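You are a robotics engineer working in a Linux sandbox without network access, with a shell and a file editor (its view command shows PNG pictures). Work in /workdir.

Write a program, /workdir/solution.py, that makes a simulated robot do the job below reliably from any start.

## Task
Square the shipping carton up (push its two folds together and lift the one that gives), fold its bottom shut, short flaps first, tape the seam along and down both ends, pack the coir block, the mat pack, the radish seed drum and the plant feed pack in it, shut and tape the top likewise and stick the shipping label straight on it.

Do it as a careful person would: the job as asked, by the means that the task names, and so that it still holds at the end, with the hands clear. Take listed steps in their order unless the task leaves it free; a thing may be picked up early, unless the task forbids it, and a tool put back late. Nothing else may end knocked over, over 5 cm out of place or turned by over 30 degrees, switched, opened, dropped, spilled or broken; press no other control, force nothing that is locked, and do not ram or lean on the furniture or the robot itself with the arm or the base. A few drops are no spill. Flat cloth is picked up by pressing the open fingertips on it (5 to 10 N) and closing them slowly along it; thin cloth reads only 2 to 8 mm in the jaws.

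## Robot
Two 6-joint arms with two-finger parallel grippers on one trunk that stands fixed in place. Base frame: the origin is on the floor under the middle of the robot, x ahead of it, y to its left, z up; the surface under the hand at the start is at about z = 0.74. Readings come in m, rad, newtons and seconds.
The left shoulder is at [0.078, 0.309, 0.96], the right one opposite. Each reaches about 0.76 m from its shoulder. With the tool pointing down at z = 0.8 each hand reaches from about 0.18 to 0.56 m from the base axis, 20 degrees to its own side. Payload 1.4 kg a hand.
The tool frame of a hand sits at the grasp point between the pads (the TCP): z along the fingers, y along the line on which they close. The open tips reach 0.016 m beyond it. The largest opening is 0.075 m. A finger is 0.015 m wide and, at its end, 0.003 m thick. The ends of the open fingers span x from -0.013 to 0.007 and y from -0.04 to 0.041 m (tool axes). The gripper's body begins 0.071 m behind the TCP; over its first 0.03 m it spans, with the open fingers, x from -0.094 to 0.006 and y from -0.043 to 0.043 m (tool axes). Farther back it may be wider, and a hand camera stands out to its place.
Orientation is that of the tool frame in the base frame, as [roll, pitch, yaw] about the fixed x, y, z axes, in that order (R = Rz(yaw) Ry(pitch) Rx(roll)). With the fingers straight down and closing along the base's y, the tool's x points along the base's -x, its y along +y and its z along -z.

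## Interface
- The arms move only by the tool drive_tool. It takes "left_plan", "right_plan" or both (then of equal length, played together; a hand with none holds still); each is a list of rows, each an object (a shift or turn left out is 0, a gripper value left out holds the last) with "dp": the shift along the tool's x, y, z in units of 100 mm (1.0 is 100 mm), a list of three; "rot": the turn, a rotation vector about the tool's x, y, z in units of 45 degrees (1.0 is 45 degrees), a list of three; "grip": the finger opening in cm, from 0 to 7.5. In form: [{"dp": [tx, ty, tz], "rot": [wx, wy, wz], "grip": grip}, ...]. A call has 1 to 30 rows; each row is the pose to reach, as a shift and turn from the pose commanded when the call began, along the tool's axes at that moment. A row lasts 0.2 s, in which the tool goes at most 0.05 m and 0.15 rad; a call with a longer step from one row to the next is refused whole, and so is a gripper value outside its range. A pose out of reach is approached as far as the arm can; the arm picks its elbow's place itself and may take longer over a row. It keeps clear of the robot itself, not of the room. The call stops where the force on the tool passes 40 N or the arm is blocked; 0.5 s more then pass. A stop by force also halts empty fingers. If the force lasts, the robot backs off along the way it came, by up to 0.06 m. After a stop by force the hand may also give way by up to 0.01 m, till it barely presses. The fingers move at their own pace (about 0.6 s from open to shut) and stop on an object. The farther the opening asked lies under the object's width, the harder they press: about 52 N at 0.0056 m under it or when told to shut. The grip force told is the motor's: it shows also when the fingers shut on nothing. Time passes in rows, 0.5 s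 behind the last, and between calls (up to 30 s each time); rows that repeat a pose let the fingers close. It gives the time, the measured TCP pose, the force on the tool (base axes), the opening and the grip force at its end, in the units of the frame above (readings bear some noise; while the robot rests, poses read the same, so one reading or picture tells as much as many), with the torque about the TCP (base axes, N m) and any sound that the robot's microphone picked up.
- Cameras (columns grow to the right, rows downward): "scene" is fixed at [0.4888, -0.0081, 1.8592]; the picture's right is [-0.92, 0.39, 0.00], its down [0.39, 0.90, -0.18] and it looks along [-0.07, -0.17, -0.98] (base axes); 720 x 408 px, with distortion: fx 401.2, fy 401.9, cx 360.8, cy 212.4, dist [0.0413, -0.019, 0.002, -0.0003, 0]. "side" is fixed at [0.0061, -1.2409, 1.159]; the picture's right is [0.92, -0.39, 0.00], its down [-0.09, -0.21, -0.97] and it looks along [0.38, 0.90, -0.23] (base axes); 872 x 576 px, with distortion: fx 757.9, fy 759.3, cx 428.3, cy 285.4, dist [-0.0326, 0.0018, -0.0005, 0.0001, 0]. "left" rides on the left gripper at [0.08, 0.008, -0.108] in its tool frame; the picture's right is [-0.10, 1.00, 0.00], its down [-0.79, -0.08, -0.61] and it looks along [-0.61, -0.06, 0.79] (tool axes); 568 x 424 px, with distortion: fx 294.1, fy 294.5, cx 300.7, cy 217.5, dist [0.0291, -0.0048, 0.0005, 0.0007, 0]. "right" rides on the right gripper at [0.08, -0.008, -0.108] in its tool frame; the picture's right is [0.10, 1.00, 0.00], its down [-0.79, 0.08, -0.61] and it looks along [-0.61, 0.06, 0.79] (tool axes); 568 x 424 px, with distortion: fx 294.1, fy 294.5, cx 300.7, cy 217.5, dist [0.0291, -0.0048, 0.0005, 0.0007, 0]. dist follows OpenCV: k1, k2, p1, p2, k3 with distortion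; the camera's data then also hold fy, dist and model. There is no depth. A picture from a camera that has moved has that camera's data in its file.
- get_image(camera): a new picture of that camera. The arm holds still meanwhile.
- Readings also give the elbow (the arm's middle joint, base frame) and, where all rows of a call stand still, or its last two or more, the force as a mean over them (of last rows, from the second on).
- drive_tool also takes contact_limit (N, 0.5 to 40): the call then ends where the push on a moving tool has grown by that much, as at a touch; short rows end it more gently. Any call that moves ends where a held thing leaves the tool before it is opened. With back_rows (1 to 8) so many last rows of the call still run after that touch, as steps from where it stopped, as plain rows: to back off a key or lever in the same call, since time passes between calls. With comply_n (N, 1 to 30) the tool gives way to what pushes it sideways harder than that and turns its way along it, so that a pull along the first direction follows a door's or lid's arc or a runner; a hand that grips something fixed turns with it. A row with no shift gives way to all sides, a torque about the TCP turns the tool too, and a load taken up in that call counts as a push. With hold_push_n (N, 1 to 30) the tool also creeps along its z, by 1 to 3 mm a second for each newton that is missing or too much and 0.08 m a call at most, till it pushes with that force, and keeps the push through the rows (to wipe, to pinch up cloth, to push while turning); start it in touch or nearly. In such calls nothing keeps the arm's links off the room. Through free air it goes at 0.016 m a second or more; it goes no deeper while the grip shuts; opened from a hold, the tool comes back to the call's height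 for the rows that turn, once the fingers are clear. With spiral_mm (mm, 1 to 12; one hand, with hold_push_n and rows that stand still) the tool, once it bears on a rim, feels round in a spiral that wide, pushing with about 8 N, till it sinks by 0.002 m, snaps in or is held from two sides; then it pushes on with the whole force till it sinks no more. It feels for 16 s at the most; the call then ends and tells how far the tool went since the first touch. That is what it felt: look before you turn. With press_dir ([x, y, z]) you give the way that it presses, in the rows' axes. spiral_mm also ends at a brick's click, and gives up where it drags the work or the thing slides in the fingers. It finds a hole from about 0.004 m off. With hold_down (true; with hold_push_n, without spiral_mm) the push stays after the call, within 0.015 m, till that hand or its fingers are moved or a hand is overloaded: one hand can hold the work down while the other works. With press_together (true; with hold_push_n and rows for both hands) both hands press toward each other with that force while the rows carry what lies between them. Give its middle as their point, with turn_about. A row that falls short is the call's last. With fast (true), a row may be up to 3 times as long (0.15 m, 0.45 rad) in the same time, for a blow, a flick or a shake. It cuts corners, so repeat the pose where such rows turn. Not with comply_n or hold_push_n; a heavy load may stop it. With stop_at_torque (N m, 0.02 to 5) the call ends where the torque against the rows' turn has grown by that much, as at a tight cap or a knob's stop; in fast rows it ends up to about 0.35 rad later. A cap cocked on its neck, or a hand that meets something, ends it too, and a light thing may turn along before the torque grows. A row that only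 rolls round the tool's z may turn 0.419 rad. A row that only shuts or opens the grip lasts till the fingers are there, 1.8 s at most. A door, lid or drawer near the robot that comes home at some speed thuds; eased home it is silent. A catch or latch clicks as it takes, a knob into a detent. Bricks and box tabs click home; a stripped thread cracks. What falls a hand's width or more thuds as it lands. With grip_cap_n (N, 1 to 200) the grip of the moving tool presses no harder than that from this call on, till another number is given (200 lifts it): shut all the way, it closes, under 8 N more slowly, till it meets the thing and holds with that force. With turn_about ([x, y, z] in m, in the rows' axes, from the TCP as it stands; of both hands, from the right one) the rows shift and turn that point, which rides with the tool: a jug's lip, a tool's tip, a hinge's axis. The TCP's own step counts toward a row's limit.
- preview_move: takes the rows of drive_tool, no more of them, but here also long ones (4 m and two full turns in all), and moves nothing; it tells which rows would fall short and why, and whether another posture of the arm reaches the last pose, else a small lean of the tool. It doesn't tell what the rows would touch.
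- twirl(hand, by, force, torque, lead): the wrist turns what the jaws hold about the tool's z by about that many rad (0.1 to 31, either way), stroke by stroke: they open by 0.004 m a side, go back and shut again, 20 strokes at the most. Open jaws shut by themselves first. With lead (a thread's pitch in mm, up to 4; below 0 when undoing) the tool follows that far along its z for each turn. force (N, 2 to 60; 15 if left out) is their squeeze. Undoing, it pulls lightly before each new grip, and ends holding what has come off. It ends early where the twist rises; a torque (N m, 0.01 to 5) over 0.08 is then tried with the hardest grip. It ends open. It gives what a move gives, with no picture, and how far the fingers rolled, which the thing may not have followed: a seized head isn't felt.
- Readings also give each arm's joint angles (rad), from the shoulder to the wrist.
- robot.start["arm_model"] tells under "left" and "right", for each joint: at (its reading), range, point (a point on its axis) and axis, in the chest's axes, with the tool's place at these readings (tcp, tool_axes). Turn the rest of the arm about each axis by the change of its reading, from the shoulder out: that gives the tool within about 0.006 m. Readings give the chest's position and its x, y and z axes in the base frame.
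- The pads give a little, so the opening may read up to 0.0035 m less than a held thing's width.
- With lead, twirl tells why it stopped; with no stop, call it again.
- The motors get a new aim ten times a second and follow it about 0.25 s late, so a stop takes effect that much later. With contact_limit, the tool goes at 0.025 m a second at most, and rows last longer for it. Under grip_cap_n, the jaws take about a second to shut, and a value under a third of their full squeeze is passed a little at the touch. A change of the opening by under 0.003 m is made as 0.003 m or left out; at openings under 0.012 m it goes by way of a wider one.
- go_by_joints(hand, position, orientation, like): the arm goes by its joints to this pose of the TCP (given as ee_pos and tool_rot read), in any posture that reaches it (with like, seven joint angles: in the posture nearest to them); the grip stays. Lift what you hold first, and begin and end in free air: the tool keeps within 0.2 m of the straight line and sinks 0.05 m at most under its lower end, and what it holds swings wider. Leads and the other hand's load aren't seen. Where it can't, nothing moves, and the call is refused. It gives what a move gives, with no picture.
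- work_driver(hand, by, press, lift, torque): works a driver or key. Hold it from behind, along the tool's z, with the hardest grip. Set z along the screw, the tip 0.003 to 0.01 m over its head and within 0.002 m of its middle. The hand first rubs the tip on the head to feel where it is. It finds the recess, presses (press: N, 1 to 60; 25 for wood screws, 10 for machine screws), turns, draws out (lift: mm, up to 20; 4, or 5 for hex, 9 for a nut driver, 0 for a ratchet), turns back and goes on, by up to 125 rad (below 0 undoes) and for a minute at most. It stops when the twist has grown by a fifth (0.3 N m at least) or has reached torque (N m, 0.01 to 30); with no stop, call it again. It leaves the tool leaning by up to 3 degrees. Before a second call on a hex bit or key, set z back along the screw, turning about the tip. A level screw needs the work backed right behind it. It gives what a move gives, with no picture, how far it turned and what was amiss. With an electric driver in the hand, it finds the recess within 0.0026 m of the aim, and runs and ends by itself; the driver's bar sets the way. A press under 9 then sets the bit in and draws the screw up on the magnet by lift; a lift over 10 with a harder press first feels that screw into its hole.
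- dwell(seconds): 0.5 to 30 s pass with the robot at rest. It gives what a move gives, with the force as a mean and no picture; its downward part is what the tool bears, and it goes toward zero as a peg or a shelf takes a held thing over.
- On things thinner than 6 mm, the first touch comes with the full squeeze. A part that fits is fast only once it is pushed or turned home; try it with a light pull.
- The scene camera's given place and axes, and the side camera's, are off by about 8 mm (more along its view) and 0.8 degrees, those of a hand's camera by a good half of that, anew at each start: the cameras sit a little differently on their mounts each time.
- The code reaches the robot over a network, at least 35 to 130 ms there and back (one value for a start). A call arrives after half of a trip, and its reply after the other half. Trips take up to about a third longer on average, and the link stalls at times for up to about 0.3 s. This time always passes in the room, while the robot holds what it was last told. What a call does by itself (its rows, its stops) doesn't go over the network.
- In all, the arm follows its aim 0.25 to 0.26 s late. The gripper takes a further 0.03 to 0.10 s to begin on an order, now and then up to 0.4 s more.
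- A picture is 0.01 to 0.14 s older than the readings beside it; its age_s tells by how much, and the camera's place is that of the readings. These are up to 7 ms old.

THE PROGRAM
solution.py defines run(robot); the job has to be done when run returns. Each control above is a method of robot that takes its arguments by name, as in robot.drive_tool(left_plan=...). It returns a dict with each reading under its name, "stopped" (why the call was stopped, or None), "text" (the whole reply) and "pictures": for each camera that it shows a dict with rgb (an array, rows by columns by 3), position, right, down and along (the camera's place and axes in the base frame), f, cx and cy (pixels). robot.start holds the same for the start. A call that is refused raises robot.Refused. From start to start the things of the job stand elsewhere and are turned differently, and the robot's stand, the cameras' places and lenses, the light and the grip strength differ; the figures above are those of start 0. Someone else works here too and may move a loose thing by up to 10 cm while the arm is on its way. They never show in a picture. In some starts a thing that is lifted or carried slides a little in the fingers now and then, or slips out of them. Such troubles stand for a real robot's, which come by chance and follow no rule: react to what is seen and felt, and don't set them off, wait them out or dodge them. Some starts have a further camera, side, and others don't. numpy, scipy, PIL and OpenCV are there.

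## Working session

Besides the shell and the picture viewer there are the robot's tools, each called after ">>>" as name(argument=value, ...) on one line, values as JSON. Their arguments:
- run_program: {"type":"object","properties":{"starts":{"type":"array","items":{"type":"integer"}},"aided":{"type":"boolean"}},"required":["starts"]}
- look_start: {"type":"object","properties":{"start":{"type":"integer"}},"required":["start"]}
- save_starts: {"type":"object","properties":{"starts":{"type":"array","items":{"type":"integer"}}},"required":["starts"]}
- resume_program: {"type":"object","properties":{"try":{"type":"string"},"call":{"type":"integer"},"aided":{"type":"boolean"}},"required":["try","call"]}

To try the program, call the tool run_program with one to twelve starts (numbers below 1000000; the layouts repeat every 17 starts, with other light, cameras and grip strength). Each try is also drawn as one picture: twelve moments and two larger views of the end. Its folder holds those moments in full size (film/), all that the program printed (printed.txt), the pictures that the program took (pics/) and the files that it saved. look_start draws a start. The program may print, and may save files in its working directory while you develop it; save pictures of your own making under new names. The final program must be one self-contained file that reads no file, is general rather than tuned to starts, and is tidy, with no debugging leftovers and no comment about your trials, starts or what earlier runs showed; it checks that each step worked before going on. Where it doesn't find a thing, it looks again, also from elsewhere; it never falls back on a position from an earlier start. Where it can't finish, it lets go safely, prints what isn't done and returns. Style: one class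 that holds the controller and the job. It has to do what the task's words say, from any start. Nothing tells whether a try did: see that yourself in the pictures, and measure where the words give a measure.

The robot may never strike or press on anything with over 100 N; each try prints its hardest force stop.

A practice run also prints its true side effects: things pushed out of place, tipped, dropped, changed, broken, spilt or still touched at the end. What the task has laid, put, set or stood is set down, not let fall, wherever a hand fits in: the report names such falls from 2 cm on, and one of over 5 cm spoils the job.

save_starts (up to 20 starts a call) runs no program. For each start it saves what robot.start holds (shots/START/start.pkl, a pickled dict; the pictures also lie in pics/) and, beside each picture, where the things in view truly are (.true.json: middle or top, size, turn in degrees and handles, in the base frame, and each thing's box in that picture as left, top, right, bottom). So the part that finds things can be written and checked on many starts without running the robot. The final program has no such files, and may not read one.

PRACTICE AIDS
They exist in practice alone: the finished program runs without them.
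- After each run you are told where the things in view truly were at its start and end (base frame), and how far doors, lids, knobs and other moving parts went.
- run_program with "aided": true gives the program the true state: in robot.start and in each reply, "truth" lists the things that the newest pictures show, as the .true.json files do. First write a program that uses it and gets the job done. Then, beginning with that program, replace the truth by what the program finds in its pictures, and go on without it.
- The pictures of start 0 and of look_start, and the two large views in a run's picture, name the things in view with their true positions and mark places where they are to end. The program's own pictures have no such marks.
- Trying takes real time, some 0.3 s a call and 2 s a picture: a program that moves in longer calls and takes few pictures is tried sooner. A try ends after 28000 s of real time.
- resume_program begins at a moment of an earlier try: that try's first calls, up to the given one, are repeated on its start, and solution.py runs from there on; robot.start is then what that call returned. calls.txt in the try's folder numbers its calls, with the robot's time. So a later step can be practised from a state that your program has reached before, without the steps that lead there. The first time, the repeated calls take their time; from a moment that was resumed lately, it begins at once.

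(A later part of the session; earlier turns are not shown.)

>>> run_program(starts=[164,165,166,167,168,169,170,171,172,174,176,177], aided=true)

```text
start 164: the program ran to its end; ended at 1334 s after 794 calls; force stops 0; side effects: none; picture: runs/113_start164/film.png
truly, at the start (base frame, m): shipping carton middle [0.524, -0.202, 0.736], turned -132.0 degrees; coir block middle [0.466, 0.05, 0.75], turned -96.0 degrees; shipping carton inside top [0.491, -0.172, 0.812], turned -132.0 degrees; mat pack middle [0.65, 0.02, 0.748], turned -40.0 degrees; radish seed drum middle [0.59, -0.411, 0.756], turned 154.0 degrees; plant feed pack middle [0.67, -0.48, 0.755], turned 170.0 degrees; shipping label middle [0.692, 0.147, 0.809], turned -76.0 degrees; shipping carton right bottom flap middle [0.34, -0.278, 0.738], turned to -0.0 degrees (shut 90.0, open 0.0); shipping carton back wall middle [0.423, -0.313, 0.745], turned to 178.0 degrees (shut 90.0, open 0.0); shipping carton back bottom flap middle [0.357, -0.253, 0.745], turned to 0.0 degrees (shut 90.0, open 0.0); shipping carton back top flap middle [0.489, -0.373, 0.745], turned to 0.0 degrees (shut 90.0, open 0.0); shipping carton front bottom flap middle [0.458, -0.142, 0.736], turned to 0.0 degrees (shut 90.0, open 0.0); shipping carton left bottom flap middle [0.481, -0.123, 0.742], turned to 0.0 degrees (shut 90.0, open 0.0); shipping carton left wall middle [0.544, -0.18, 0.742], turned to 2.0 degrees (shut 90.0, open 0.0); shipping carton front top flap middle [0.59, -0.262, 0.736], turned to 0.0 degrees (shut 90.0, open 0.0); shipping carton left top flap middle [0.607, -0.237, 0.742], turned to 0.0 degrees (shut 90.0, open 0.0)
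truly, at the end (base frame, m): shipping carton middle [0.403, -0.104, 0.786], turned 156.0 degrees; shipping label middle [0.449, -0.016, 0.839], turned -114.0 degrees; green tape gun middle [0.41, -0.647, 0.763], turned 13.0 degrees
truly, parts that move: shipping carton right bottom flap turns from 90 (shut) to 0 (open) degrees: -0 at the start, -0 to 153.3 on the way, 89.7 at the end; shipping carton back wall turns from 90 (shut) to 0 (open) degrees: 178 at the start, 45 to 178 on the way, 90.7 at the end; shipping carton back bottom flap turns from 90 (shut) to 0 (open) degrees: 0 at the start, -6.9 to 90.6 on the way, 90 at the end; shipping carton back top flap turns from 90 (shut) to 0 (open) degrees: 0 at the start, -1.4 to 90.4 on the way, 90.3 at the end; shipping carton front bottom flap turns from 90 (shut) to 0 (open) degrees: 0 at the start, -2.1 to 90.6 on the way, 90 at the end; shipping carton left bottom flap turns from 90 (shut) to 0 (open) degrees: 0 at the start, 0 to 152.6 on the way, 89.7 at the end; shipping carton left wall turns from 90 (shut) to 0 (open) degrees: 2 at the start, 2 to 135 on the way, 89.3 at the end; shipping carton front top flap turns from 90 (shut) to 0 (open) degrees: 0 at the start, -5.3 to 90.4 on the way, 90.3 at the end
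The carton is packed, taped and labelled.

start 165: the program ran to its end; ended at 1395 s after 824 calls; force stops 0; side effects: none; picture: runs/113_start165/film.png
truly, at the start (base frame, m): shipping carton middle [0.415, -0.01, 0.74], turned -89.0 degrees; coir block middle [0.475, 0.163, 0.754], turned -179.0 degrees; shipping carton inside top [0.371, -0.011, 0.817], turned -89.0 degrees; mat pack middle [0.62, 0.004, 0.752], turned 102.0 degrees; radish seed drum middle [0.506, -0.35, 0.76], turned 34.0 degrees; plant feed pack middle [0.653, -0.276, 0.759], turned 137.0 degrees; shipping label middle [0.408, 0.3, 0.813], turned -89.0 degrees; shipping carton left bottom flap middle [0.33, 0.018, 0.746], turned to 0.0 degrees (shut 90.0, open 0.0); shipping carton back bottom flap middle [0.33, -0.162, 0.749], turned to 0.0 degrees (shut 90.0, open 0.0); shipping carton right bottom flap middle [0.334, -0.192, 0.742], turned to -0.0 degrees (shut 90.0, open 0.0); shipping carton front bottom flap middle [0.326, -0.012, 0.74], turned to 0.0 degrees (shut 90.0, open 0.0); shipping carton left wall middle [0.415, 0.02, 0.746], turned to 2.0 degrees (shut 90.0, open 0.0); shipping carton back wall middle [0.418, -0.16, 0.749], turned to 178.0 degrees (shut 90.0, open 0.0); label feeder middle [0.434, 0.3, 0.776], turned -89.0 degrees; shipping carton left top flap middle [0.499, 0.022, 0.746], turned to 0.0 degrees (shut 90.0, open 0.0); shipping carton back top flap middle [0.507, -0.158, 0.749], turned to 0.0 degrees (shut 90.0, open 0.0)
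truly, at the end (base frame, m): shipping carton middle [0.389, -0.1, 0.79], turned 157.0 degrees; shipping label middle [0.427, -0.013, 0.843], turned -114.0 degrees
truly, parts that move: shipping carton left bottom flap turns from 90 (shut) to 0 (open) degrees: 0 at the start, 0 to 155.6 on the way, 89.9 at the end; shipping carton back bottom flap turns from 90 (shut) to 0 (open) degrees: 0 at the start, -8.9 to 90.5 on the way, 90 at the end; shipping carton right bottom flap turns from 90 (shut) to 0 (open) degrees: -0 at the start, -0 to 154 on the way, 89.7 at the end; shipping carton front bottom flap turns from 90 (shut) to 0 (open) degrees: 0 at the start, -2 to 90.7 on the way, 90 at the end; shipping carton left wall turns from 90 (shut) to 0 (open) degrees: 2 at the start, 2 to 135 on the way, 88.8 at the end; shipping carton back wall turns from 90 (shut) to 0 (open) degrees: 178 at the start, 45 to 178 on the way, 91.2 at the end; shipping carton left top flap turns from 90 (shut) to 0 (open) degrees: 0 at the start, 0 to 140.8 on the way, 90 at the end; shipping carton back top flap turns from 90 (shut) to 0 (open) degrees: 0 at the start, -0.9 to 90.4 on the way, 90.3 at the end
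While packing the coir block: the coir block is not in the fingers.
The carton is packed, taped and labelled.

start 166: the program ran to its end; ended at 1506 s after 843 calls; force stops 0; side effects: none; picture: runs/113_start166/film.png
truly, at the start (base frame, m): shipping carton middle [0.357, 0.069, 0.74], turned -65.0 degrees; coir block middle [0.573, 0.121, 0.754], turned 124.0 degrees; shipping carton inside top [0.317, 0.05, 0.816], turned -65.0 degrees; mat pack middle [0.624, 0.254, 0.752], turned -16.0 degrees; radish seed drum middle [0.411, -0.24, 0.76], turned 164.0 degrees; plant feed pack middle [0.562, -0.191, 0.759], turned -114.0 degrees; shipping label middle [0.405, 0.307, 0.813], turned -102.0 degrees; shipping carton back bottom flap middle [0.341, -0.104, 0.749], turned to 0.0 degrees (shut 90.0, open 0.0); shipping carton right bottom flap middle [0.358, -0.13, 0.742], turned to -0.0 degrees (shut 90.0, open 0.0); shipping carton back wall middle [0.421, -0.066, 0.749], turned to 178.0 degrees (shut 90.0, open 0.0); shipping carton right wall middle [0.434, -0.094, 0.742], turned to 2.0 degrees (shut 90.0, open 0.0); label feeder middle [0.431, 0.301, 0.775], turned -102.0 degrees; shipping carton front bottom flap middle [0.277, 0.031, 0.74], turned to 0.0 degrees (shut 90.0, open 0.0); shipping carton left bottom flap middle [0.268, 0.06, 0.746], turned to 0.0 degrees (shut 90.0, open 0.0); shipping carton left wall middle [0.344, 0.096, 0.746], turned to 2.0 degrees (shut 90.0, open 0.0); shipping carton left top flap middle [0.421, 0.133, 0.746], turned to 0.0 degrees (shut 90.0, open 0.0)
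truly, at the end (base frame, m): shipping carton middle [0.393, -0.101, 0.79], turned 156.0 degrees; shipping label middle [0.437, -0.012, 0.843], turned -114.0 degrees; green tape gun middle [0.372, -0.391, 0.767], turned -9.0 degrees
truly, parts that move: shipping carton back bottom flap turns from 90 (shut) to 0 (open) degrees: 0 at the start, -9.6 to 90.8 on the way, 90.2 at the end; shipping carton right bottom flap turns from 90 (shut) to 0 (open) degrees: -0 at the start, -3.8 to 156.3 on the way, 89.7 at the end; shipping carton back wall turns from 90 (shut) to 0 (open) degrees: 178 at the start, 45 to 178 on the way, 90.1 at the end; shipping carton right wall turns from 90 (shut) to 0 (open) degrees: 2 at the start, 2 to 135 on the way, 89.9 at the end; shipping carton front bottom flap turns from 90 (shut) to 0 (open) degrees: 0 at the start, -2.3 to 90.8 on the way, 90 at the end; shipping carton left bottom flap turns from 90 (shut) to 0 (open) degrees: 0 at the start, 0 to 152.7 on the way, 89.8 at the end; shipping carton left wall turns from 90 (shut) to 0 (open) degrees: 2 at the start, 2 to 135 on the way, 89.9 at the end; shipping carton left top flap turns from 90 (shut) to 0 (open) degrees: 0 at the start, -0.4 to 140.7 on the way, 90 at the end
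While squaring the carton: the fingers have missed the fold.
The carton is packed, taped and labelled.

start 167: the program ran to its end; ended at 1400 s after 816 calls; force stops 0; side effects: none; picture: runs/113_start167/film.png
truly, at the start (base frame, m): shipping carton middle [0.437, -0.041, 0.734], turned -87.0 degrees; coir block middle [0.507, 0.211, 0.748], turned -125.0 degrees; shipping carton inside top [0.392, -0.043, 0.81], turned -87.0 degrees; mat pack middle [0.327, 0.182, 0.746], turned 13.0 degrees; radish seed drum middle [0.554, -0.322, 0.754], turned -87.0 degrees; plant feed pack middle [0.271, -0.253, 0.753], turned -43.0 degrees; shipping label middle [0.404, 0.372, 0.807], turned -101.0 degrees; shipping carton back bottom flap middle [0.355, -0.195, 0.743], turned to 0.0 degrees (shut 90.0, open 0.0); shipping carton front bottom flap middle [0.348, -0.045, 0.734], turned to 0.0 degrees (shut 90.0, open 0.0); shipping carton right bottom flap middle [0.36, -0.224, 0.736], turned to -0.0 degrees (shut 90.0, open 0.0); shipping carton left bottom flap middle [0.35, -0.015, 0.74], turned to 0.0 degrees (shut 90.0, open 0.0); shipping carton back wall middle [0.443, -0.191, 0.743], turned to 178.0 degrees (shut 90.0, open 0.0); shipping carton right wall middle [0.445, -0.221, 0.736], turned to 2.0 degrees (shut 90.0, open 0.0); shipping carton left wall middle [0.435, -0.011, 0.74], turned to 2.0 degrees (shut 90.0, open 0.0); label feeder middle [0.43, 0.367, 0.769], turned -101.0 degrees; shipping carton back top flap middle [0.532, -0.187, 0.743], turned to 0.0 degrees (shut 90.0, open 0.0)
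truly, at the end (base frame, m): shipping carton middle [0.381, -0.103, 0.784], turned 158.0 degrees; shipping label middle [0.42, -0.01, 0.837], turned -113.0 degrees; green tape gun middle [0.364, -0.478, 0.761], turned 12.0 degrees; label feeder middle [0.43, 0.367, 0.769], turned -101.0 degrees
truly, parts that move: shipping carton back bottom flap turns from 90 (shut) to 0 (open) degrees: 0 at the start, -8.9 to 90.9 on the way, 90.2 at the end; shipping carton front bottom flap turns from 90 (shut) to 0 (open) degrees: 0 at the start, -2.2 to 90.9 on the way, 90 at the end; shipping carton right bottom flap turns from 90 (shut) to 0 (open) degrees: -0 at the start, -0 to 153.6 on the way, 90 at the end; shipping carton left bottom flap turns from 90 (shut) to 0 (open) degrees: 0 at the start, 0 to 153.9 on the way, 89.8 at the end; shipping carton back wall turns from 90 (shut) to 0 (open) degrees: 178 at the start, 45 to 178 on the way, 90.2 at the end; shipping carton right wall turns from 90 (shut) to 0 (open) degrees: 2 at the start, 2 to 135 on the way, 89.8 at the end; shipping carton left wall turns from 90 (shut) to 0 (open) degrees: 2 at the start, 2 to 135 on the way, 89.8 at the end; shipping carton back top flap turns from 90 (shut) to 0 (open) degrees: 0 at the start, -1.3 to 90.4 on the way, 90.4 at the end
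The carton is packed, taped and labelled.

start 168: the program ran to its end; ended at 1409 s after 788 calls; force stops 0; side effects: none; picture: runs/113_start168/film.png
truly, at the start (base frame, m): shipping carton middle [0.463, 0.052, 0.733], turned -71.0 degrees; coir block middle [0.679, 0.22, 0.747], turned 120.0 degrees; shipping carton inside top [0.421, 0.038, 0.81], turned -71.0 degrees; mat pack middle [0.56, 0.253, 0.745], turned 26.0 degrees; radish seed drum middle [0.702, 0.031, 0.753], turned -50.0 degrees; plant feed pack middle [0.73, -0.052, 0.752], turned 47.0 degrees; shipping label middle [0.32, 0.48, 0.806], turned -105.0 degrees; shipping carton front bottom flap middle [0.379, 0.023, 0.733], turned to 0.0 degrees (shut 90.0, open 0.0); shipping carton left bottom flap middle [0.373, 0.053, 0.739], turned to 0.0 degrees (shut 90.0, open 0.0); shipping carton back bottom flap middle [0.428, -0.118, 0.742], turned to 0.0 degrees (shut 90.0, open 0.0); label feeder middle [0.346, 0.473, 0.769], turned -105.0 degrees; shipping carton left wall middle [0.453, 0.081, 0.739], turned to 2.0 degrees (shut 90.0, open 0.0); shipping carton right bottom flap middle [0.441, -0.146, 0.736], turned to -0.0 degrees (shut 90.0, open 0.0); shipping carton left top flap middle [0.533, 0.109, 0.739], turned to 0.0 degrees (shut 90.0, open 0.0); shipping carton back wall middle [0.512, -0.089, 0.742], turned to 178.0 degrees (shut 90.0, open 0.0); shipping carton front top flap middle [0.547, 0.081, 0.733], turned to 0.0 degrees (shut 90.0, open 0.0)
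truly, at the end (base frame, m): shipping carton middle [0.383, -0.099, 0.784], turned 159.0 degrees; shipping label middle [0.424, -0.008, 0.836], turned -111.0 degrees; label feeder middle [0.345, 0.473, 0.769], turned -105.0 degrees
truly, parts that move: shipping carton front bottom flap turns from 90 (shut) to 0 (open) degrees: 0 at the start, -2 to 90.5 on the way, 90 at the end; shipping carton left bottom flap turns from 90 (shut) to 0 (open) degrees: 0 at the start, 0 to 151.3 on the way, 89.8 at the end; shipping carton back bottom flap turns from 90 (shut) to 0 (open) degrees: 0 at the start, -8.3 to 90.4 on the way, 90.1 at the end; shipping carton left wall turns from 90 (shut) to 0 (open) degrees: 2 at the start, 2 to 135 on the way, 91.2 at the end; shipping carton right bottom flap turns from 90 (shut) to 0 (open) degrees: -0 at the start, -0 to 152.9 on the way, 89.9 at the end; shipping carton left top flap turns from 90 (shut) to 0 (open) degrees: 0 at the start, -1.2 to 140.8 on the way, 90 at the end; shipping carton back wall turns from 90 (shut) to 0 (open) degrees: 178 at the start, 45 to 178 on the way, 88.8 at the end; shipping carton front top flap turns from 90 (shut) to 0 (open) degrees: 0 at the start, -5.8 to 90.4 on the way, 90.2 at the end
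The carton is packed, taped and labelled.

start 169: the program ran to its end; ended at 1356 s after 788 calls; force stops 0; side effects: none; picture: runs/113_start169/film.png
truly, at the start (base frame, m): shipping carton middle [0.373, 0.052, 0.738], turned -93.0 degrees; coir block middle [0.602, 0.197, 0.752], turned -59.0 degrees; shipping carton inside top [0.329, 0.055, 0.815], turned -93.0 degrees; mat pack middle [0.315, 0.254, 0.75], turned -161.0 degrees; radish seed drum middle [0.562, 0.098, 0.758], turned 90.0 degrees; plant feed pack middle [0.514, -0.251, 0.757], turned 127.0 degrees; shipping label middle [0.488, 0.332, 0.811], turned -91.0 degrees; shipping carton back bottom flap middle [0.277, -0.093, 0.747], turned to 0.0 degrees (shut 90.0, open 0.0); shipping carton front bottom flap middle [0.284, 0.057, 0.738], turned to 0.0 degrees (shut 90.0, open 0.0); shipping carton back wall middle [0.365, -0.097, 0.747], turned to 178.0 degrees (shut 90.0, open 0.0); shipping carton left bottom flap middle [0.29, 0.087, 0.744], turned to 0.0 degrees (shut 90.0, open 0.0); shipping carton left wall middle [0.375, 0.083, 0.744], turned to 2.0 degrees (shut 90.0, open 0.0); shipping carton back top flap middle [0.454, -0.102, 0.747], turned to 0.0 degrees (shut 90.0, open 0.0); shipping carton front top flap middle [0.462, 0.048, 0.738], turned to 0.0 degrees (shut 90.0, open 0.0); shipping carton left top flap middle [0.46, 0.078, 0.744], turned to 0.0 degrees (shut 90.0, open 0.0); label feeder middle [0.514, 0.332, 0.774], turned -91.0 degrees
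truly, at the end (base frame, m): shipping carton middle [0.391, -0.103, 0.789], turned 157.0 degrees; shipping label middle [0.435, -0.011, 0.841], turned -113.0 degrees
truly, parts that move: shipping carton back bottom flap turns from 90 (shut) to 0 (open) degrees: 0 at the start, -9.2 to 90.6 on the way, 90 at the end; shipping carton front bottom flap turns from 90 (shut) to 0 (open) degrees: 0 at the start, -2.1 to 90.7 on the way, 90 at the end; shipping carton back wall turns from 90 (shut) to 0 (open) degrees: 178 at the start, 45 to 178 on the way, 90.7 at the end; shipping carton left bottom flap turns from 90 (shut) to 0 (open) degrees: 0 at the start, 0 to 151.3 on the way, 89.7 at the end; shipping carton left wall turns from 90 (shut) to 0 (open) degrees: 2 at the start, 2 to 135 on the way, 89.3 at the end; shipping carton back top flap turns from 90 (shut) to 0 (open) degrees: 0 at the start, -1.4 to 90.4 on the way, 90.3 at the end; shipping carton front top flap turns from 90 (shut) to 0 (open) degrees: 0 at the start, -5.8 to 90.5 on the way, 90.3 at the end; shipping carton left top flap turns from 90 (shut) to 0 (open) degrees: 0 at the start, -0.5 to 140.7 on the way, 90.4 at the end
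The carton is packed, taped and labelled.

start 170: the program ran to its end; ended at 1399 s after 796 calls; force stops 0; side effects: none; picture: runs/113_start170/film.png
truly, at the start (base frame, m): shipping carton middle [0.417, -0.068, 0.745], turned -89.0 degrees; coir block middle [0.435, 0.126, 0.759], turned -72.0 degrees; shipping carton inside top [0.373, -0.069, 0.822], turned -89.0 degrees; mat pack middle [0.63, 0.001, 0.757], turned -98.0 degrees; radish seed drum middle [0.63, -0.273, 0.765], turned -25.0 degrees; plant feed pack middle [0.45, -0.371, 0.764], turned -70.0 degrees; shipping label middle [0.535, 0.134, 0.818], turned -81.0 degrees; shipping carton back bottom flap middle [0.332, -0.22, 0.754], turned to 0.0 degrees (shut 90.0, open 0.0); shipping carton front bottom flap middle [0.328, -0.07, 0.745], turned to 0.0 degrees (shut 90.0, open 0.0); shipping carton right bottom flap middle [0.337, -0.25, 0.748], turned to -0.0 degrees (shut 90.0, open 0.0); shipping carton left bottom flap middle [0.332, -0.04, 0.751], turned to 0.0 degrees (shut 90.0, open 0.0); shipping carton back wall middle [0.421, -0.218, 0.754], turned to 178.0 degrees (shut 90.0, open 0.0); shipping carton right wall middle [0.422, -0.248, 0.748], turned to 2.0 degrees (shut 90.0, open 0.0); shipping carton left wall middle [0.416, -0.038, 0.751], turned to 2.0 degrees (shut 90.0, open 0.0); shipping carton back top flap middle [0.51, -0.216, 0.754], turned to 0.0 degrees (shut 90.0, open 0.0); shipping carton right top flap middle [0.507, -0.246, 0.748], turned to -0.0 degrees (shut 90.0, open 0.0)
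truly, at the end (base frame, m): shipping carton middle [0.384, -0.143, 0.796], turned 147.0 degrees; shipping label middle [0.44, -0.067, 0.849], turned -124.0 degrees
truly, parts that move: shipping carton back bottom flap turns from 90 (shut) to 0 (open) degrees: 0 at the start, -7.1 to 90.6 on the way, 90.2 at the end; shipping carton front bottom flap turns from 90 (shut) to 0 (open) degrees: 0 at the start, -2.2 to 90.6 on the way, 90 at the end; shipping carton right bottom flap turns from 90 (shut) to 0 (open) degrees: -0 at the start, -0 to 152.9 on the way, 89.9 at the end; shipping carton left bottom flap turns from 90 (shut) to 0 (open) degrees: 0 at the start, 0 to 153.7 on the way, 89.9 at the end; shipping carton back wall turns from 90 (shut) to 0 (open) degrees: 178 at the start, 45 to 178 on the way, 89.9 at the end; shipping carton right wall turns from 90 (shut) to 0 (open) degrees: 2 at the start, 2 to 135 on the way, 90.1 at the end; shipping carton left wall turns from 90 (shut) to 0 (open) degrees: 2 at the start, 2 to 135 on the way, 90.1 at the end; shipping carton back top flap turns from 90 (shut) to 0 (open) degrees: 0 at the start, -1.4 to 90.5 on the way, 90.4 at the end
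While packing the mat pack: the mat pack has moved.
While sticking the label on: a move was cut short: right hand out of reach, approached as far as the arm can.
The carton is packed, taped and labelled.

start 171: the program ran to its end; ended at 1685 s after 964 calls; force stops 1, the hardest at 52 N; side effects: none; picture: runs/113_start171/film.png
truly, at the start (base frame, m): shipping carton middle [0.48, 0.073, 0.747], turned -76.0 degrees; coir block middle [0.695, 0.125, 0.761], turned 68.0 degrees; shipping carton inside top [0.437, 0.062, 0.824], turned -76.0 degrees; mat pack middle [0.532, 0.293, 0.759], turned -153.0 degrees; radish seed drum middle [0.747, -0.077, 0.767], turned -159.0 degrees; plant feed pack middle [0.726, -0.174, 0.766], turned -60.0 degrees; shipping label middle [0.405, 0.374, 0.82], turned -76.0 degrees; shipping carton back bottom flap middle [0.43, -0.094, 0.756], turned to 0.0 degrees (shut 90.0, open 0.0); shipping carton front bottom flap middle [0.394, 0.051, 0.747], turned to 0.0 degrees (shut 90.0, open 0.0); shipping carton left bottom flap middle [0.39, 0.081, 0.754], turned to 0.0 degrees (shut 90.0, open 0.0); shipping carton right bottom flap middle [0.441, -0.122, 0.75], turned to -0.0 degrees (shut 90.0, open 0.0); label feeder middle [0.43, 0.38, 0.783], turned -76.0 degrees; shipping carton back wall middle [0.516, -0.073, 0.756], turned to 178.0 degrees (shut 90.0, open 0.0); shipping carton left wall middle [0.473, 0.102, 0.754], turned to 2.0 degrees (shut 90.0, open 0.0); shipping carton right wall middle [0.524, -0.102, 0.75], turned to 2.0 degrees (shut 90.0, open 0.0); shipping carton back top flap middle [0.602, -0.051, 0.756], turned to 0.0 degrees (shut 90.0, open 0.0)
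truly, at the end (base frame, m): shipping carton middle [0.39, -0.104, 0.798], turned 157.0 degrees; shipping label middle [0.429, -0.011, 0.85], turned -112.0 degrees; label feeder middle [0.43, 0.38, 0.783], turned -76.0 degrees
truly, parts that move: shipping carton back bottom flap turns from 90 (shut) to 0 (open) degrees: 0 at the start, -8.4 to 90.5 on the way, 90.2 at the end; shipping carton front bottom flap turns from 90 (shut) to 0 (open) degrees: 0 at the start, -2 to 90.6 on the way, 90 at the end; shipping carton left bottom flap turns from 90 (shut) to 0 (open) degrees: 0 at the start, 0 to 155 on the way, 89.9 at the end; shipping carton right bottom flap turns from 90 (shut) to 0 (open) degrees: -0 at the start, -0 to 153 on the way, 89.7 at the end; shipping carton back wall turns from 90 (shut) to 0 (open) degrees: 178 at the start, 45 to 178 on the way, 91.4 at the end; shipping carton left wall turns from 90 (shut) to 0 (open) degrees: 2 at the start, 2 to 135 on the way, 88.6 at the end; shipping carton right wall turns from 90 (shut) to 0 (open) degrees: 2 at the start, 2 to 135 on the way, 88.6 at the end; shipping carton back top flap turns from 90 (shut) to 0 (open) degrees: 0 at the start, -1.4 to 90.3 on the way, 90.3 at the end
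While squaring the carton: the fingers have missed the fold.
While squaring the carton: a move was cut short: stopped in row 26 (right hand): the force on the tool passed its limit at 52 N (the readings are from after the stop); the commanded pose is now the measured one.
The carton is packed, taped and labelled.

start 172: the program ran to its end; ended at 1494 s after 792 calls; force stops 0; side effects: none; picture: runs/113_start172/film.png
truly, at the start (base frame, m): shipping carton middle [0.337, -0.026, 0.75], turned -2.0 degrees; coir block middle [0.609, 0.209, 0.764], turned 57.0 degrees; shipping carton inside top [0.336, -0.07, 0.826], turned -2.0 degrees; mat pack middle [0.283, 0.182, 0.762], turned -163.0 degrees; radish seed drum middle [0.487, -0.256, 0.77], turned 141.0 degrees; plant feed pack middle [0.28, -0.238, 0.769], turned -122.0 degrees; shipping label middle [0.407, 0.359, 0.823], turned -80.0 degrees; shipping carton left bottom flap middle [0.304, -0.109, 0.756], turned to 0.0 degrees (shut 90.0, open 0.0); shipping carton front bottom flap middle [0.334, -0.114, 0.75], turned to 0.0 degrees (shut 90.0, open 0.0); shipping carton left wall middle [0.307, -0.025, 0.756], turned to 2.0 degrees (shut 90.0, open 0.0); shipping carton back bottom flap middle [0.484, -0.119, 0.759], turned to 0.0 degrees (shut 90.0, open 0.0); shipping carton left top flap middle [0.31, 0.06, 0.756], turned to 0.0 degrees (shut 90.0, open 0.0); shipping carton front top flap middle [0.34, 0.063, 0.75], turned to 0.0 degrees (shut 90.0, open 0.0); shipping carton back wall middle [0.487, -0.031, 0.759], turned to 178.0 degrees (shut 90.0, open 0.0); label feeder middle [0.432, 0.364, 0.785], turned -80.0 degrees; shipping carton right bottom flap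 middle [0.514, -0.117, 0.752], turned to -0.0 degrees (shut 90.0, open 0.0)
truly, at the end (base frame, m): shipping carton middle [0.385, -0.103, 0.8], turned 156.0 degrees; shipping label middle [0.43, -0.013, 0.853], turned -114.0 degrees; green tape gun middle [0.436, -0.47, 0.777], turned -4.0 degrees; label feeder middle [0.432, 0.364, 0.785], turned -80.0 degrees
truly, parts that move: shipping carton left bottom flap turns from 90 (shut) to 0 (open) degrees: 0 at the start, -1.5 to 155.5 on the way, 89.8 at the end; shipping carton front bottom flap turns from 90 (shut) to 0 (open) degrees: 0 at the start, -7.6 to 90.4 on the way, 90 at the end; shipping carton left wall turns from 90 (shut) to 0 (open) degrees: 2 at the start, 2 to 135 on the way, 91.3 at the end; shipping carton back bottom flap turns from 90 (shut) to 0 (open) degrees: 0 at the start, -24.9 to 90.5 on the way, 90.1 at the end; shipping carton left top flap turns from 90 (shut) to 0 (open) degrees: 0 at the start, -0.5 to 140.8 on the way, 90 at the end; shipping carton front top flap turns from 90 (shut) to 0 (open) degrees: 0 at the start, -5.4 to 90.4 on the way, 90.2 at the end; shipping carton back wall turns from 90 (shut) to 0 (open) degrees: 178 at the start, 45 to 178 on the way, 88.7 at the end; shipping carton right bottom flap turns from 90 (shut) to 0 (open) degrees: -0 at the start, -0.1 to 151 on the way, 89.9 at the end
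While sticking the label on: a move was cut short: left hand out of reach, approached as far as the arm can.
The carton is packed, taped and labelled.

start 174: the program ran to its end; ended at 1532 s after 899 calls; force stops 0; side effects: none; picture: runs/113_start174/film.png
truly, at the start (base frame, m): coir block middle [0.65, 0.048, 0.747], turned 142.0 degrees; shipping carton inside top [0.404, -0.117, 0.81], turned -108.0 degrees; mat pack middle [0.449, 0.062, 0.745], turned 83.0 degrees; radish seed drum middle [0.666, -0.221, 0.753], turned -145.0 degrees; plant feed pack middle [0.347, -0.413, 0.752], turned 28.0 degrees; shipping label middle [0.567, 0.214, 0.807], turned -85.0 degrees; shipping carton back bottom flap middle [0.317, -0.247, 0.742], turned to 0.0 degrees (shut 90.0, open 0.0); shipping carton back wall middle [0.402, -0.274, 0.742], turned to 178.0 degrees (shut 90.0, open 0.0); shipping carton right bottom flap middle [0.312, -0.277, 0.736], turned to -0.0 degrees (shut 90.0, open 0.0); shipping carton right wall middle [0.392, -0.302, 0.736], turned to 2.0 degrees (shut 90.0, open 0.0); shipping carton back top flap middle [0.486, -0.3, 0.742], turned to 0.0 degrees (shut 90.0, open 0.0); shipping carton front bottom flap middle [0.362, -0.104, 0.733], turned to 0.0 degrees (shut 90.0, open 0.0); shipping carton right top flap middle [0.473, -0.328, 0.736], turned to -0.0 degrees (shut 90.0, open 0.0); shipping carton left bottom flap middle [0.375, -0.076, 0.74], turned to 0.0 degrees (shut 90.0, open 0.0); shipping carton left wall middle [0.456, -0.102, 0.74], turned to 2.0 degrees (shut 90.0, open 0.0); shipping carton front top flap middle [0.531, -0.157, 0.733], turned to 0.0 degrees (shut 90.0, open 0.0)
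truly, at the end (base frame, m): shipping carton middle [0.39, -0.102, 0.784], turned 157.0 degrees; shipping label middle [0.438, -0.007, 0.836], turned -114.0 degrees; green tape gun middle [0.44, -0.621, 0.76], turned 7.0 degrees
truly, parts that move: shipping carton back bottom flap turns from 90 (shut) to 0 (open) degrees: 0 at the start, -7.8 to 90.6 on the way, 90 at the end; shipping carton back wall turns from 90 (shut) to 0 (open) degrees: 178 at the start, 45 to 178 on the way, 89.4 at the end; shipping carton right bottom flap turns from 90 (shut) to 0 (open) degrees: -0 at the start, -0 to 152.2 on the way, 89.8 at the end; shipping carton right wall turns from 90 (shut) to 0 (open) degrees: 2 at the start, 2 to 135 on the way, 90.6 at the end; shipping carton back top flap turns from 90 (shut) to 0 (open) degrees: 0 at the start, -7.2 to 90.4 on the way, 90.3 at the end; shipping carton front bottom flap turns from 90 (shut) to 0 (open) degrees: 0 at the start, -2 to 90.6 on the way, 90 at the end; shipping carton right top flap turns from 90 (shut) to 0 (open) degrees: -0 at the start, -0 to 142.1 on the way, 90 at the end; shipping carton left bottom flap turns from 90 (shut) to 0 (open) degrees: 0 at the start, 0 to 150.8 on the way, 89.7 at the end
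While packing the coir block: a move was cut short: stopped in row 6 (left hand): the held thing left the tool; the commanded pose is now the measured one.
While packing the coir block: the coir block has moved.
While folding the top's short flaps: a hand has lost its flap.
The carton is packed, taped and labelled.

start 176: the program ran to its end; ended at 2041 s after 1048 calls; force stops 0; side effects: none; picture: runs/113_start176/film.png
truly, at the start (base frame, m): shipping carton middle [0.49, -0.035, 0.734], turned -81.0 degrees; coir block middle [0.769, 0.169, 0.748], turned 71.0 degrees; shipping carton inside top [0.446, -0.042, 0.811], turned -81.0 degrees; mat pack middle [0.384, 0.179, 0.746], turned -22.0 degrees; radish seed drum middle [0.516, -0.323, 0.754], turned 66.0 degrees; plant feed pack middle [0.718, -0.171, 0.753], turned -65.0 degrees; shipping label middle [0.483, 0.238, 0.808], turned -81.0 degrees; shipping carton back bottom flap middle [0.425, -0.197, 0.743], turned to 0.0 degrees (shut 90.0, open 0.0); shipping carton right bottom flap middle [0.434, -0.226, 0.737], turned to -0.0 degrees (shut 90.0, open 0.0); shipping carton front bottom flap middle [0.402, -0.049, 0.734], turned to 0.0 degrees (shut 90.0, open 0.0); shipping carton back wall middle [0.513, -0.184, 0.743], turned to 178.0 degrees (shut 90.0, open 0.0); shipping carton left bottom flap middle [0.402, -0.019, 0.741], turned to 0.0 degrees (shut 90.0, open 0.0); shipping carton right wall middle [0.518, -0.214, 0.737], turned to 2.0 degrees (shut 90.0, open 0.0); shipping carton left wall middle [0.486, -0.006, 0.741], turned to 2.0 degrees (shut 90.0, open 0.0); label feeder middle [0.509, 0.243, 0.77], turned -81.0 degrees; shipping carton back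 top flap middle [0.601, -0.17, 0.743], turned to 0.0 degrees (shut 90.0, open 0.0)
truly, at the end (base frame, m): shipping carton middle [0.391, -0.102, 0.785], turned 156.0 degrees; shipping label middle [0.427, -0.011, 0.837], turned -113.0 degrees
truly, parts that move: shipping carton back bottom flap turns from 90 (shut) to 0 (open) degrees: 0 at the start, -7.4 to 90.8 on the way, 90.2 at the end; shipping carton right bottom flap turns from 90 (shut) to 0 (open) degrees: -0 at the start, -0 to 154 on the way, 90 at the end; shipping carton front bottom flap turns from 90 (shut) to 0 (open) degrees: 0 at the start, -2.1 to 90.8 on the way, 90 at the end; shipping carton back wall turns from 90 (shut) to 0 (open) degrees: 178 at the start, 45 to 178 on the way, 89.8 at the end; shipping carton left bottom flap turns from 90 (shut) to 0 (open) degrees: 0 at the start, 0 to 152.8 on the way, 89.9 at the end; shipping carton right wall turns from 90 (shut) to 0 (open) degrees: 2 at the start, 2 to 135 on the way, 90.2 at the end; shipping carton left wall turns from 90 (shut) to 0 (open) degrees: 2 at the start, 2 to 135 on the way, 90.2 at the end; shipping carton back top flap turns from 90 (shut) to 0 (open) degrees: 0 at the start, -1.4 to 90.4 on the way, 90.4 at the end
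While moving the radish seed drum aside: the radish seed drum has moved.
While pushing the coir block nearer: the coir block is not where it was.
While taping the bottom: a move was cut short: stopped in row 1 (right hand): the held thing left the tool; the commanded pose is now the measured one.
The carton is packed, taped and labelled.

start 177: the program ran to its end; ended at 1550 s after 851 calls; force stops 0; side effects: none; picture: runs/113_start177/film.png
truly, at the start (base frame, m): shipping carton middle [0.336, 0.032, 0.748], turned -75.0 degrees; coir block middle [0.611, 0.341, 0.762], turned 72.0 degrees; shipping carton inside top [0.293, 0.021, 0.825], turned -75.0 degrees; mat pack middle [0.508, 0.211, 0.76], turned -90.0 degrees; radish seed drum middle [0.264, -0.3, 0.768], turned 65.0 degrees; plant feed pack middle [0.509, -0.249, 0.767], turned 119.0 degrees; shipping label middle [0.329, 0.335, 0.822], turned -88.0 degrees; shipping carton back bottom flap middle [0.289, -0.136, 0.757], turned to 0.0 degrees (shut 90.0, open 0.0); shipping carton back wall middle [0.375, -0.113, 0.757], turned to 178.0 degrees (shut 90.0, open 0.0); shipping carton right bottom flap middle [0.301, -0.164, 0.751], turned to -0.0 degrees (shut 90.0, open 0.0); label feeder middle [0.355, 0.336, 0.784], turned -88.0 degrees; shipping carton right wall middle [0.383, -0.142, 0.751], turned to 2.0 degrees (shut 90.0, open 0.0); shipping carton left top flap middle [0.411, 0.083, 0.755], turned to 0.0 degrees (shut 90.0, open 0.0); shipping carton back top flap middle [0.461, -0.09, 0.757], turned to 0.0 degrees (shut 90.0, open 0.0); shipping carton front bottom flap middle [0.251, 0.009, 0.748], turned to 0.0 degrees (shut 90.0, open 0.0); shipping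 carton right top flap middle [0.465, -0.12, 0.751], turned to -0.0 degrees (shut 90.0, open 0.0)
truly, at the end (base frame, m): shipping carton middle [0.392, -0.102, 0.799], turned 157.0 degrees; shipping label middle [0.435, -0.011, 0.851], turned -113.0 degrees; label feeder middle [0.355, 0.336, 0.784], turned -89.0 degrees
truly, parts that move: shipping carton back bottom flap turns from 90 (shut) to 0 (open) degrees: 0 at the start, -8.6 to 90.7 on the way, 90.2 at the end; shipping carton back wall turns from 90 (shut) to 0 (open) degrees: 178 at the start, 45 to 178 on the way, 90 at the end; shipping carton right bottom flap turns from 90 (shut) to 0 (open) degrees: -0 at the start, -0 to 153.1 on the way, 89.7 at the end; shipping carton right wall turns from 90 (shut) to 0 (open) degrees: 2 at the start, 2 to 135 on the way, 90 at the end; shipping carton left top flap turns from 90 (shut) to 0 (open) degrees: 0 at the start, -0.7 to 140.7 on the way, 90.1 at the end; shipping carton back top flap turns from 90 (shut) to 0 (open) degrees: 0 at the start, -1.4 to 90.4 on the way, 90.3 at the end; shipping carton front bottom flap turns from 90 (shut) to 0 (open) degrees: 0 at the start, -2.1 to 90.7 on the way, 90 at the end; shipping carton right top flap turns from 90 (shut) to 0 (open) degrees: -0 at the start, -3 to 145.9 on the way, 90.3 at the end
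While moving the radish seed drum aside: the radish seed drum has moved.
The carton is packed, taped and labelled.
```

```bash
cd /workdir && cp -r src old/src113; for r in 170 172; do ./Q 113_start$r 'sticking' | cut -c1-190 | grep -B4 -A9 -m1 "out of reach"; ./Q 113_start$r 'sticking' | grep "check label"; done; sed -n '1,110p' src/60_carton.py | grep -n "def square_up" -A52 | cut -d- -f2-
```

```text
773 L 461,-70,889 e-2,0,0 r1 F-12,7,-2 g36
774 L 459,-74,859 e-4,-4,0 r2 F4,-1,14 g36 # b:89,89,90,90 t:91,91,90,90 w90 [.384,-.143,.796] y147 t90
775 R 396,-60,874 e0,-3,-4 r1 F1,0,2 g15
776 R 364,-41,873 e0,0,0 r0 F2,-1,-4 g15
    ! right hand out of reach,approached as far as the arm can : row 7 (row 7: the arm would meet the other arm; short by .003 m and .0 rad)
TROUBLE a move was cut short: right hand out of reach,approached as far as the arm can stick_label:2112 lay_label:2138 shift:770 move:696 play:2388 play:720 send:2384 sen
777 L 459,-77,864 e1,-3,5 r1 F9,-4,4 g36 R 364,-42,873 e-1,-1,0 r0 F2,-1,-4 g15
778 L 459,-77,864 e1,-3,5 r2 F7,-2,2 g36
779 L 458,-72,936 e-1,2,-8 r1 F3,-2,-3 g36
781 L 457,-72,937 e1,1,0 r0 F-7,3,-2 g36 R 361,-47,873 e-3,-5,0 r1 F2,0,-4 g15
782 R 361,-48,873 e-3,-5,0 r2 F2,1,-4 g15
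783 R 364,-44,970 e0,-2,12 r2 F0,0,-5 g15
785 R 314,-398,1029 e0,0,1 r1 F5,0,3 g15
786 L 320,393,1023 e0,0,2 r1 F5,0,4 g36
   check label .86875194 [.001,.016,.002] .716
768 R 447,-28,902 e-3,1,1 r0 F-10,-9,-3 g36
769 R 443,-31,868 e-7,-1,-3 r1 F0,1,12 g36
770 L 390,-5,885 e1,0,-3 r1 F1,0,2 g15
771 L 388,-4,885 e0,0,0 r0 F3,-4,0 g15
    ! left hand out of reach,approached as far as the arm can : row 2 (row 2: the arm would meet the other arm; short by .011 m and .017 rad)
TROUBLE a move was cut short: left hand out of reach,approached as far as the arm can stick_label:2112 lay_label:2138 shift:770 move:696 play:2388 play:720 send:2384 send
772 L 388,-4,885 e0,0,0 r0 F3,-3,0 g15 R 443,-31,870 e0,0,3 r0 F5,3,5 g36
773 L 388,-4,885 e0,0,0 r0 F3,-3,0 g15
NEAR recover:2291 {'arms': -37}
774 L 386,-1,890 e0,0,0 r0 F1,0,-4 g15
    ! left hand out of reach,approached as far as the arm can : row 2 (row 2: the arm would meet the other arm; short by .01 m and .0 rad)
776 L 386,-1,890 e0,0,0 r0 F1,1,-4 g15 R 443,-31,871 e0,0,1 r0 F1,1,-1 g36
777 R 443,-31,871 e0,0,1 r0 F2,-1,-2 g36
778 R 443,-32,952 e0,-1,-3 r1 F-1,0,-4 g36
   check label .9556094 [.001,.023,.002] .328
27:    def square_up(self, keen=True):
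        """Pushes the two folds together, lifts the one that gives, and bends the creases far enough to stay square.

        The fold gives most easily to a fingertip at the very crease (keen); the finger's flank needs more force, but less aim.
        """
        carton = self.things["carton"]
        u, yaw, first = carton.R[:, 0], heading(carton.R[:, 0]), float(carton.angle) if carton.angle > 5 else 2
        stopper, lifter = ("left", "right") if yaw < 0 else ("right", "left")
        fold = vec(*carton.p[:2], self.table_z + CARD) - ((LENGTH + WIDTH * cos(first)) / 2 + 0.01) * u
        roll, rest, rise, start = wrap(yaw + 90, 180), fold - 0.003 * u, 0.001 if keen else -0.003, max(first, 30)

        def corner(angle):
            return fold + (LENGTH + WIDTH * cos(angle)) * u + WIDTH * sin(angle) * Z

        def opened(angle):
            return changed(carton, angle=angle, p=(fold + corner(angle)) / 2)

        def stop(angle, push=ZERO, off=ZERO):
            return by_tip(rest + off, leaning(yaw, 30 + angle / 7, roll), 0.0, push)

        def astride(angle, push=ZERO, off=ZERO):
            """One finger lies on the back wall, the other pushes the corner."""
            tilt = np.interp(angle, (10, 45, 110, 150), (12, 26, 28, 15))
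            R, drop = leaning(yaw, -tilt, roll) @ rot(Y, -min(angle / 3, 15)), 0.06 * sin(tilt)
            beyond = max(-drop * sin(tilt) / cos(tilt), (CARD - (drop - CARD) * cos(angle)) / sin(angle))
            point = corner(angle) + (beyond - 0.03 * cos(tilt)) * u + (CARD - drop / 2) * Z - TIP_RADIUS * R[:, 2]
            return by_tip(point + off, R, 0.06, push)

        def beside(angle, push=ZERO, off=ZERO):
            R = leaning(yaw, -22 if keen else 3, roll) @ rot(Y, -min(angle / 3, 15))
            return by_tip(corner(angle) + (0.003 + angle / 15000) * u + (rise - angle / 15000) * Z + off, R, 0.0, push)

        def go(speed, stops=(), lifts=(), hold=0):
            ways = {stopper: list(map(ease_stop, stops)), lifter: list(map(ease_lift, lifts))}
            self.move(speed, hold=hold, **{hand: some for hand, some in ways.items() if some})

        def bend(hold, angles, down=0.0, speed=0.05):
            forces = [np.clip(280 / angle, 4, 26) * unit(fold - corner(angle)) for angle in angles]
            go(speed, [stop(angle, -0.9 * (f @ u) * u - 4 * Z) for angle, f in zip(angles, forces)],
               [hold(angle, f - down * angle / 100 * Z) for angle, f in zip(angles, forces)])

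        ease_stop = self.easer(stopper, [stop(2, off=0.05 * Z), stop(104)], range(-25, 1, 5))
        ease_lift = self.easer(lifter, [beside(2, off=0.05 * Z + 0.025 * u), beside(90), astride(90), astride(136)], range(-15, 1, 5))
        self.travel(**{stopper: ease_stop(stop(first, off=0.05 * (Z - sin(first) * u))),
                       lifter: ease_lift(beside(first, off=0.05 * Z + 0.025 * u) if first < start else astride(start, off=0.04 * (u + Z)))})
        self.confirm("carton", *SIDE)
        go(0.05, [stop(first, off=0.008 * Z)])
        for sink in (0.004, 0.003, 0.002):
            rest = self.tip(stopper) - sink * Z
            go(0.05, [stop(first, -4 * Z)])
        if keen and first < 5:
            go(0.05, lifts=[beside(2, -force * Z, 0.025 * u - force / 1500 * Z) for force in (0, 4.5)])
            height = self.tip(lifter)[2] + 0.0095
```

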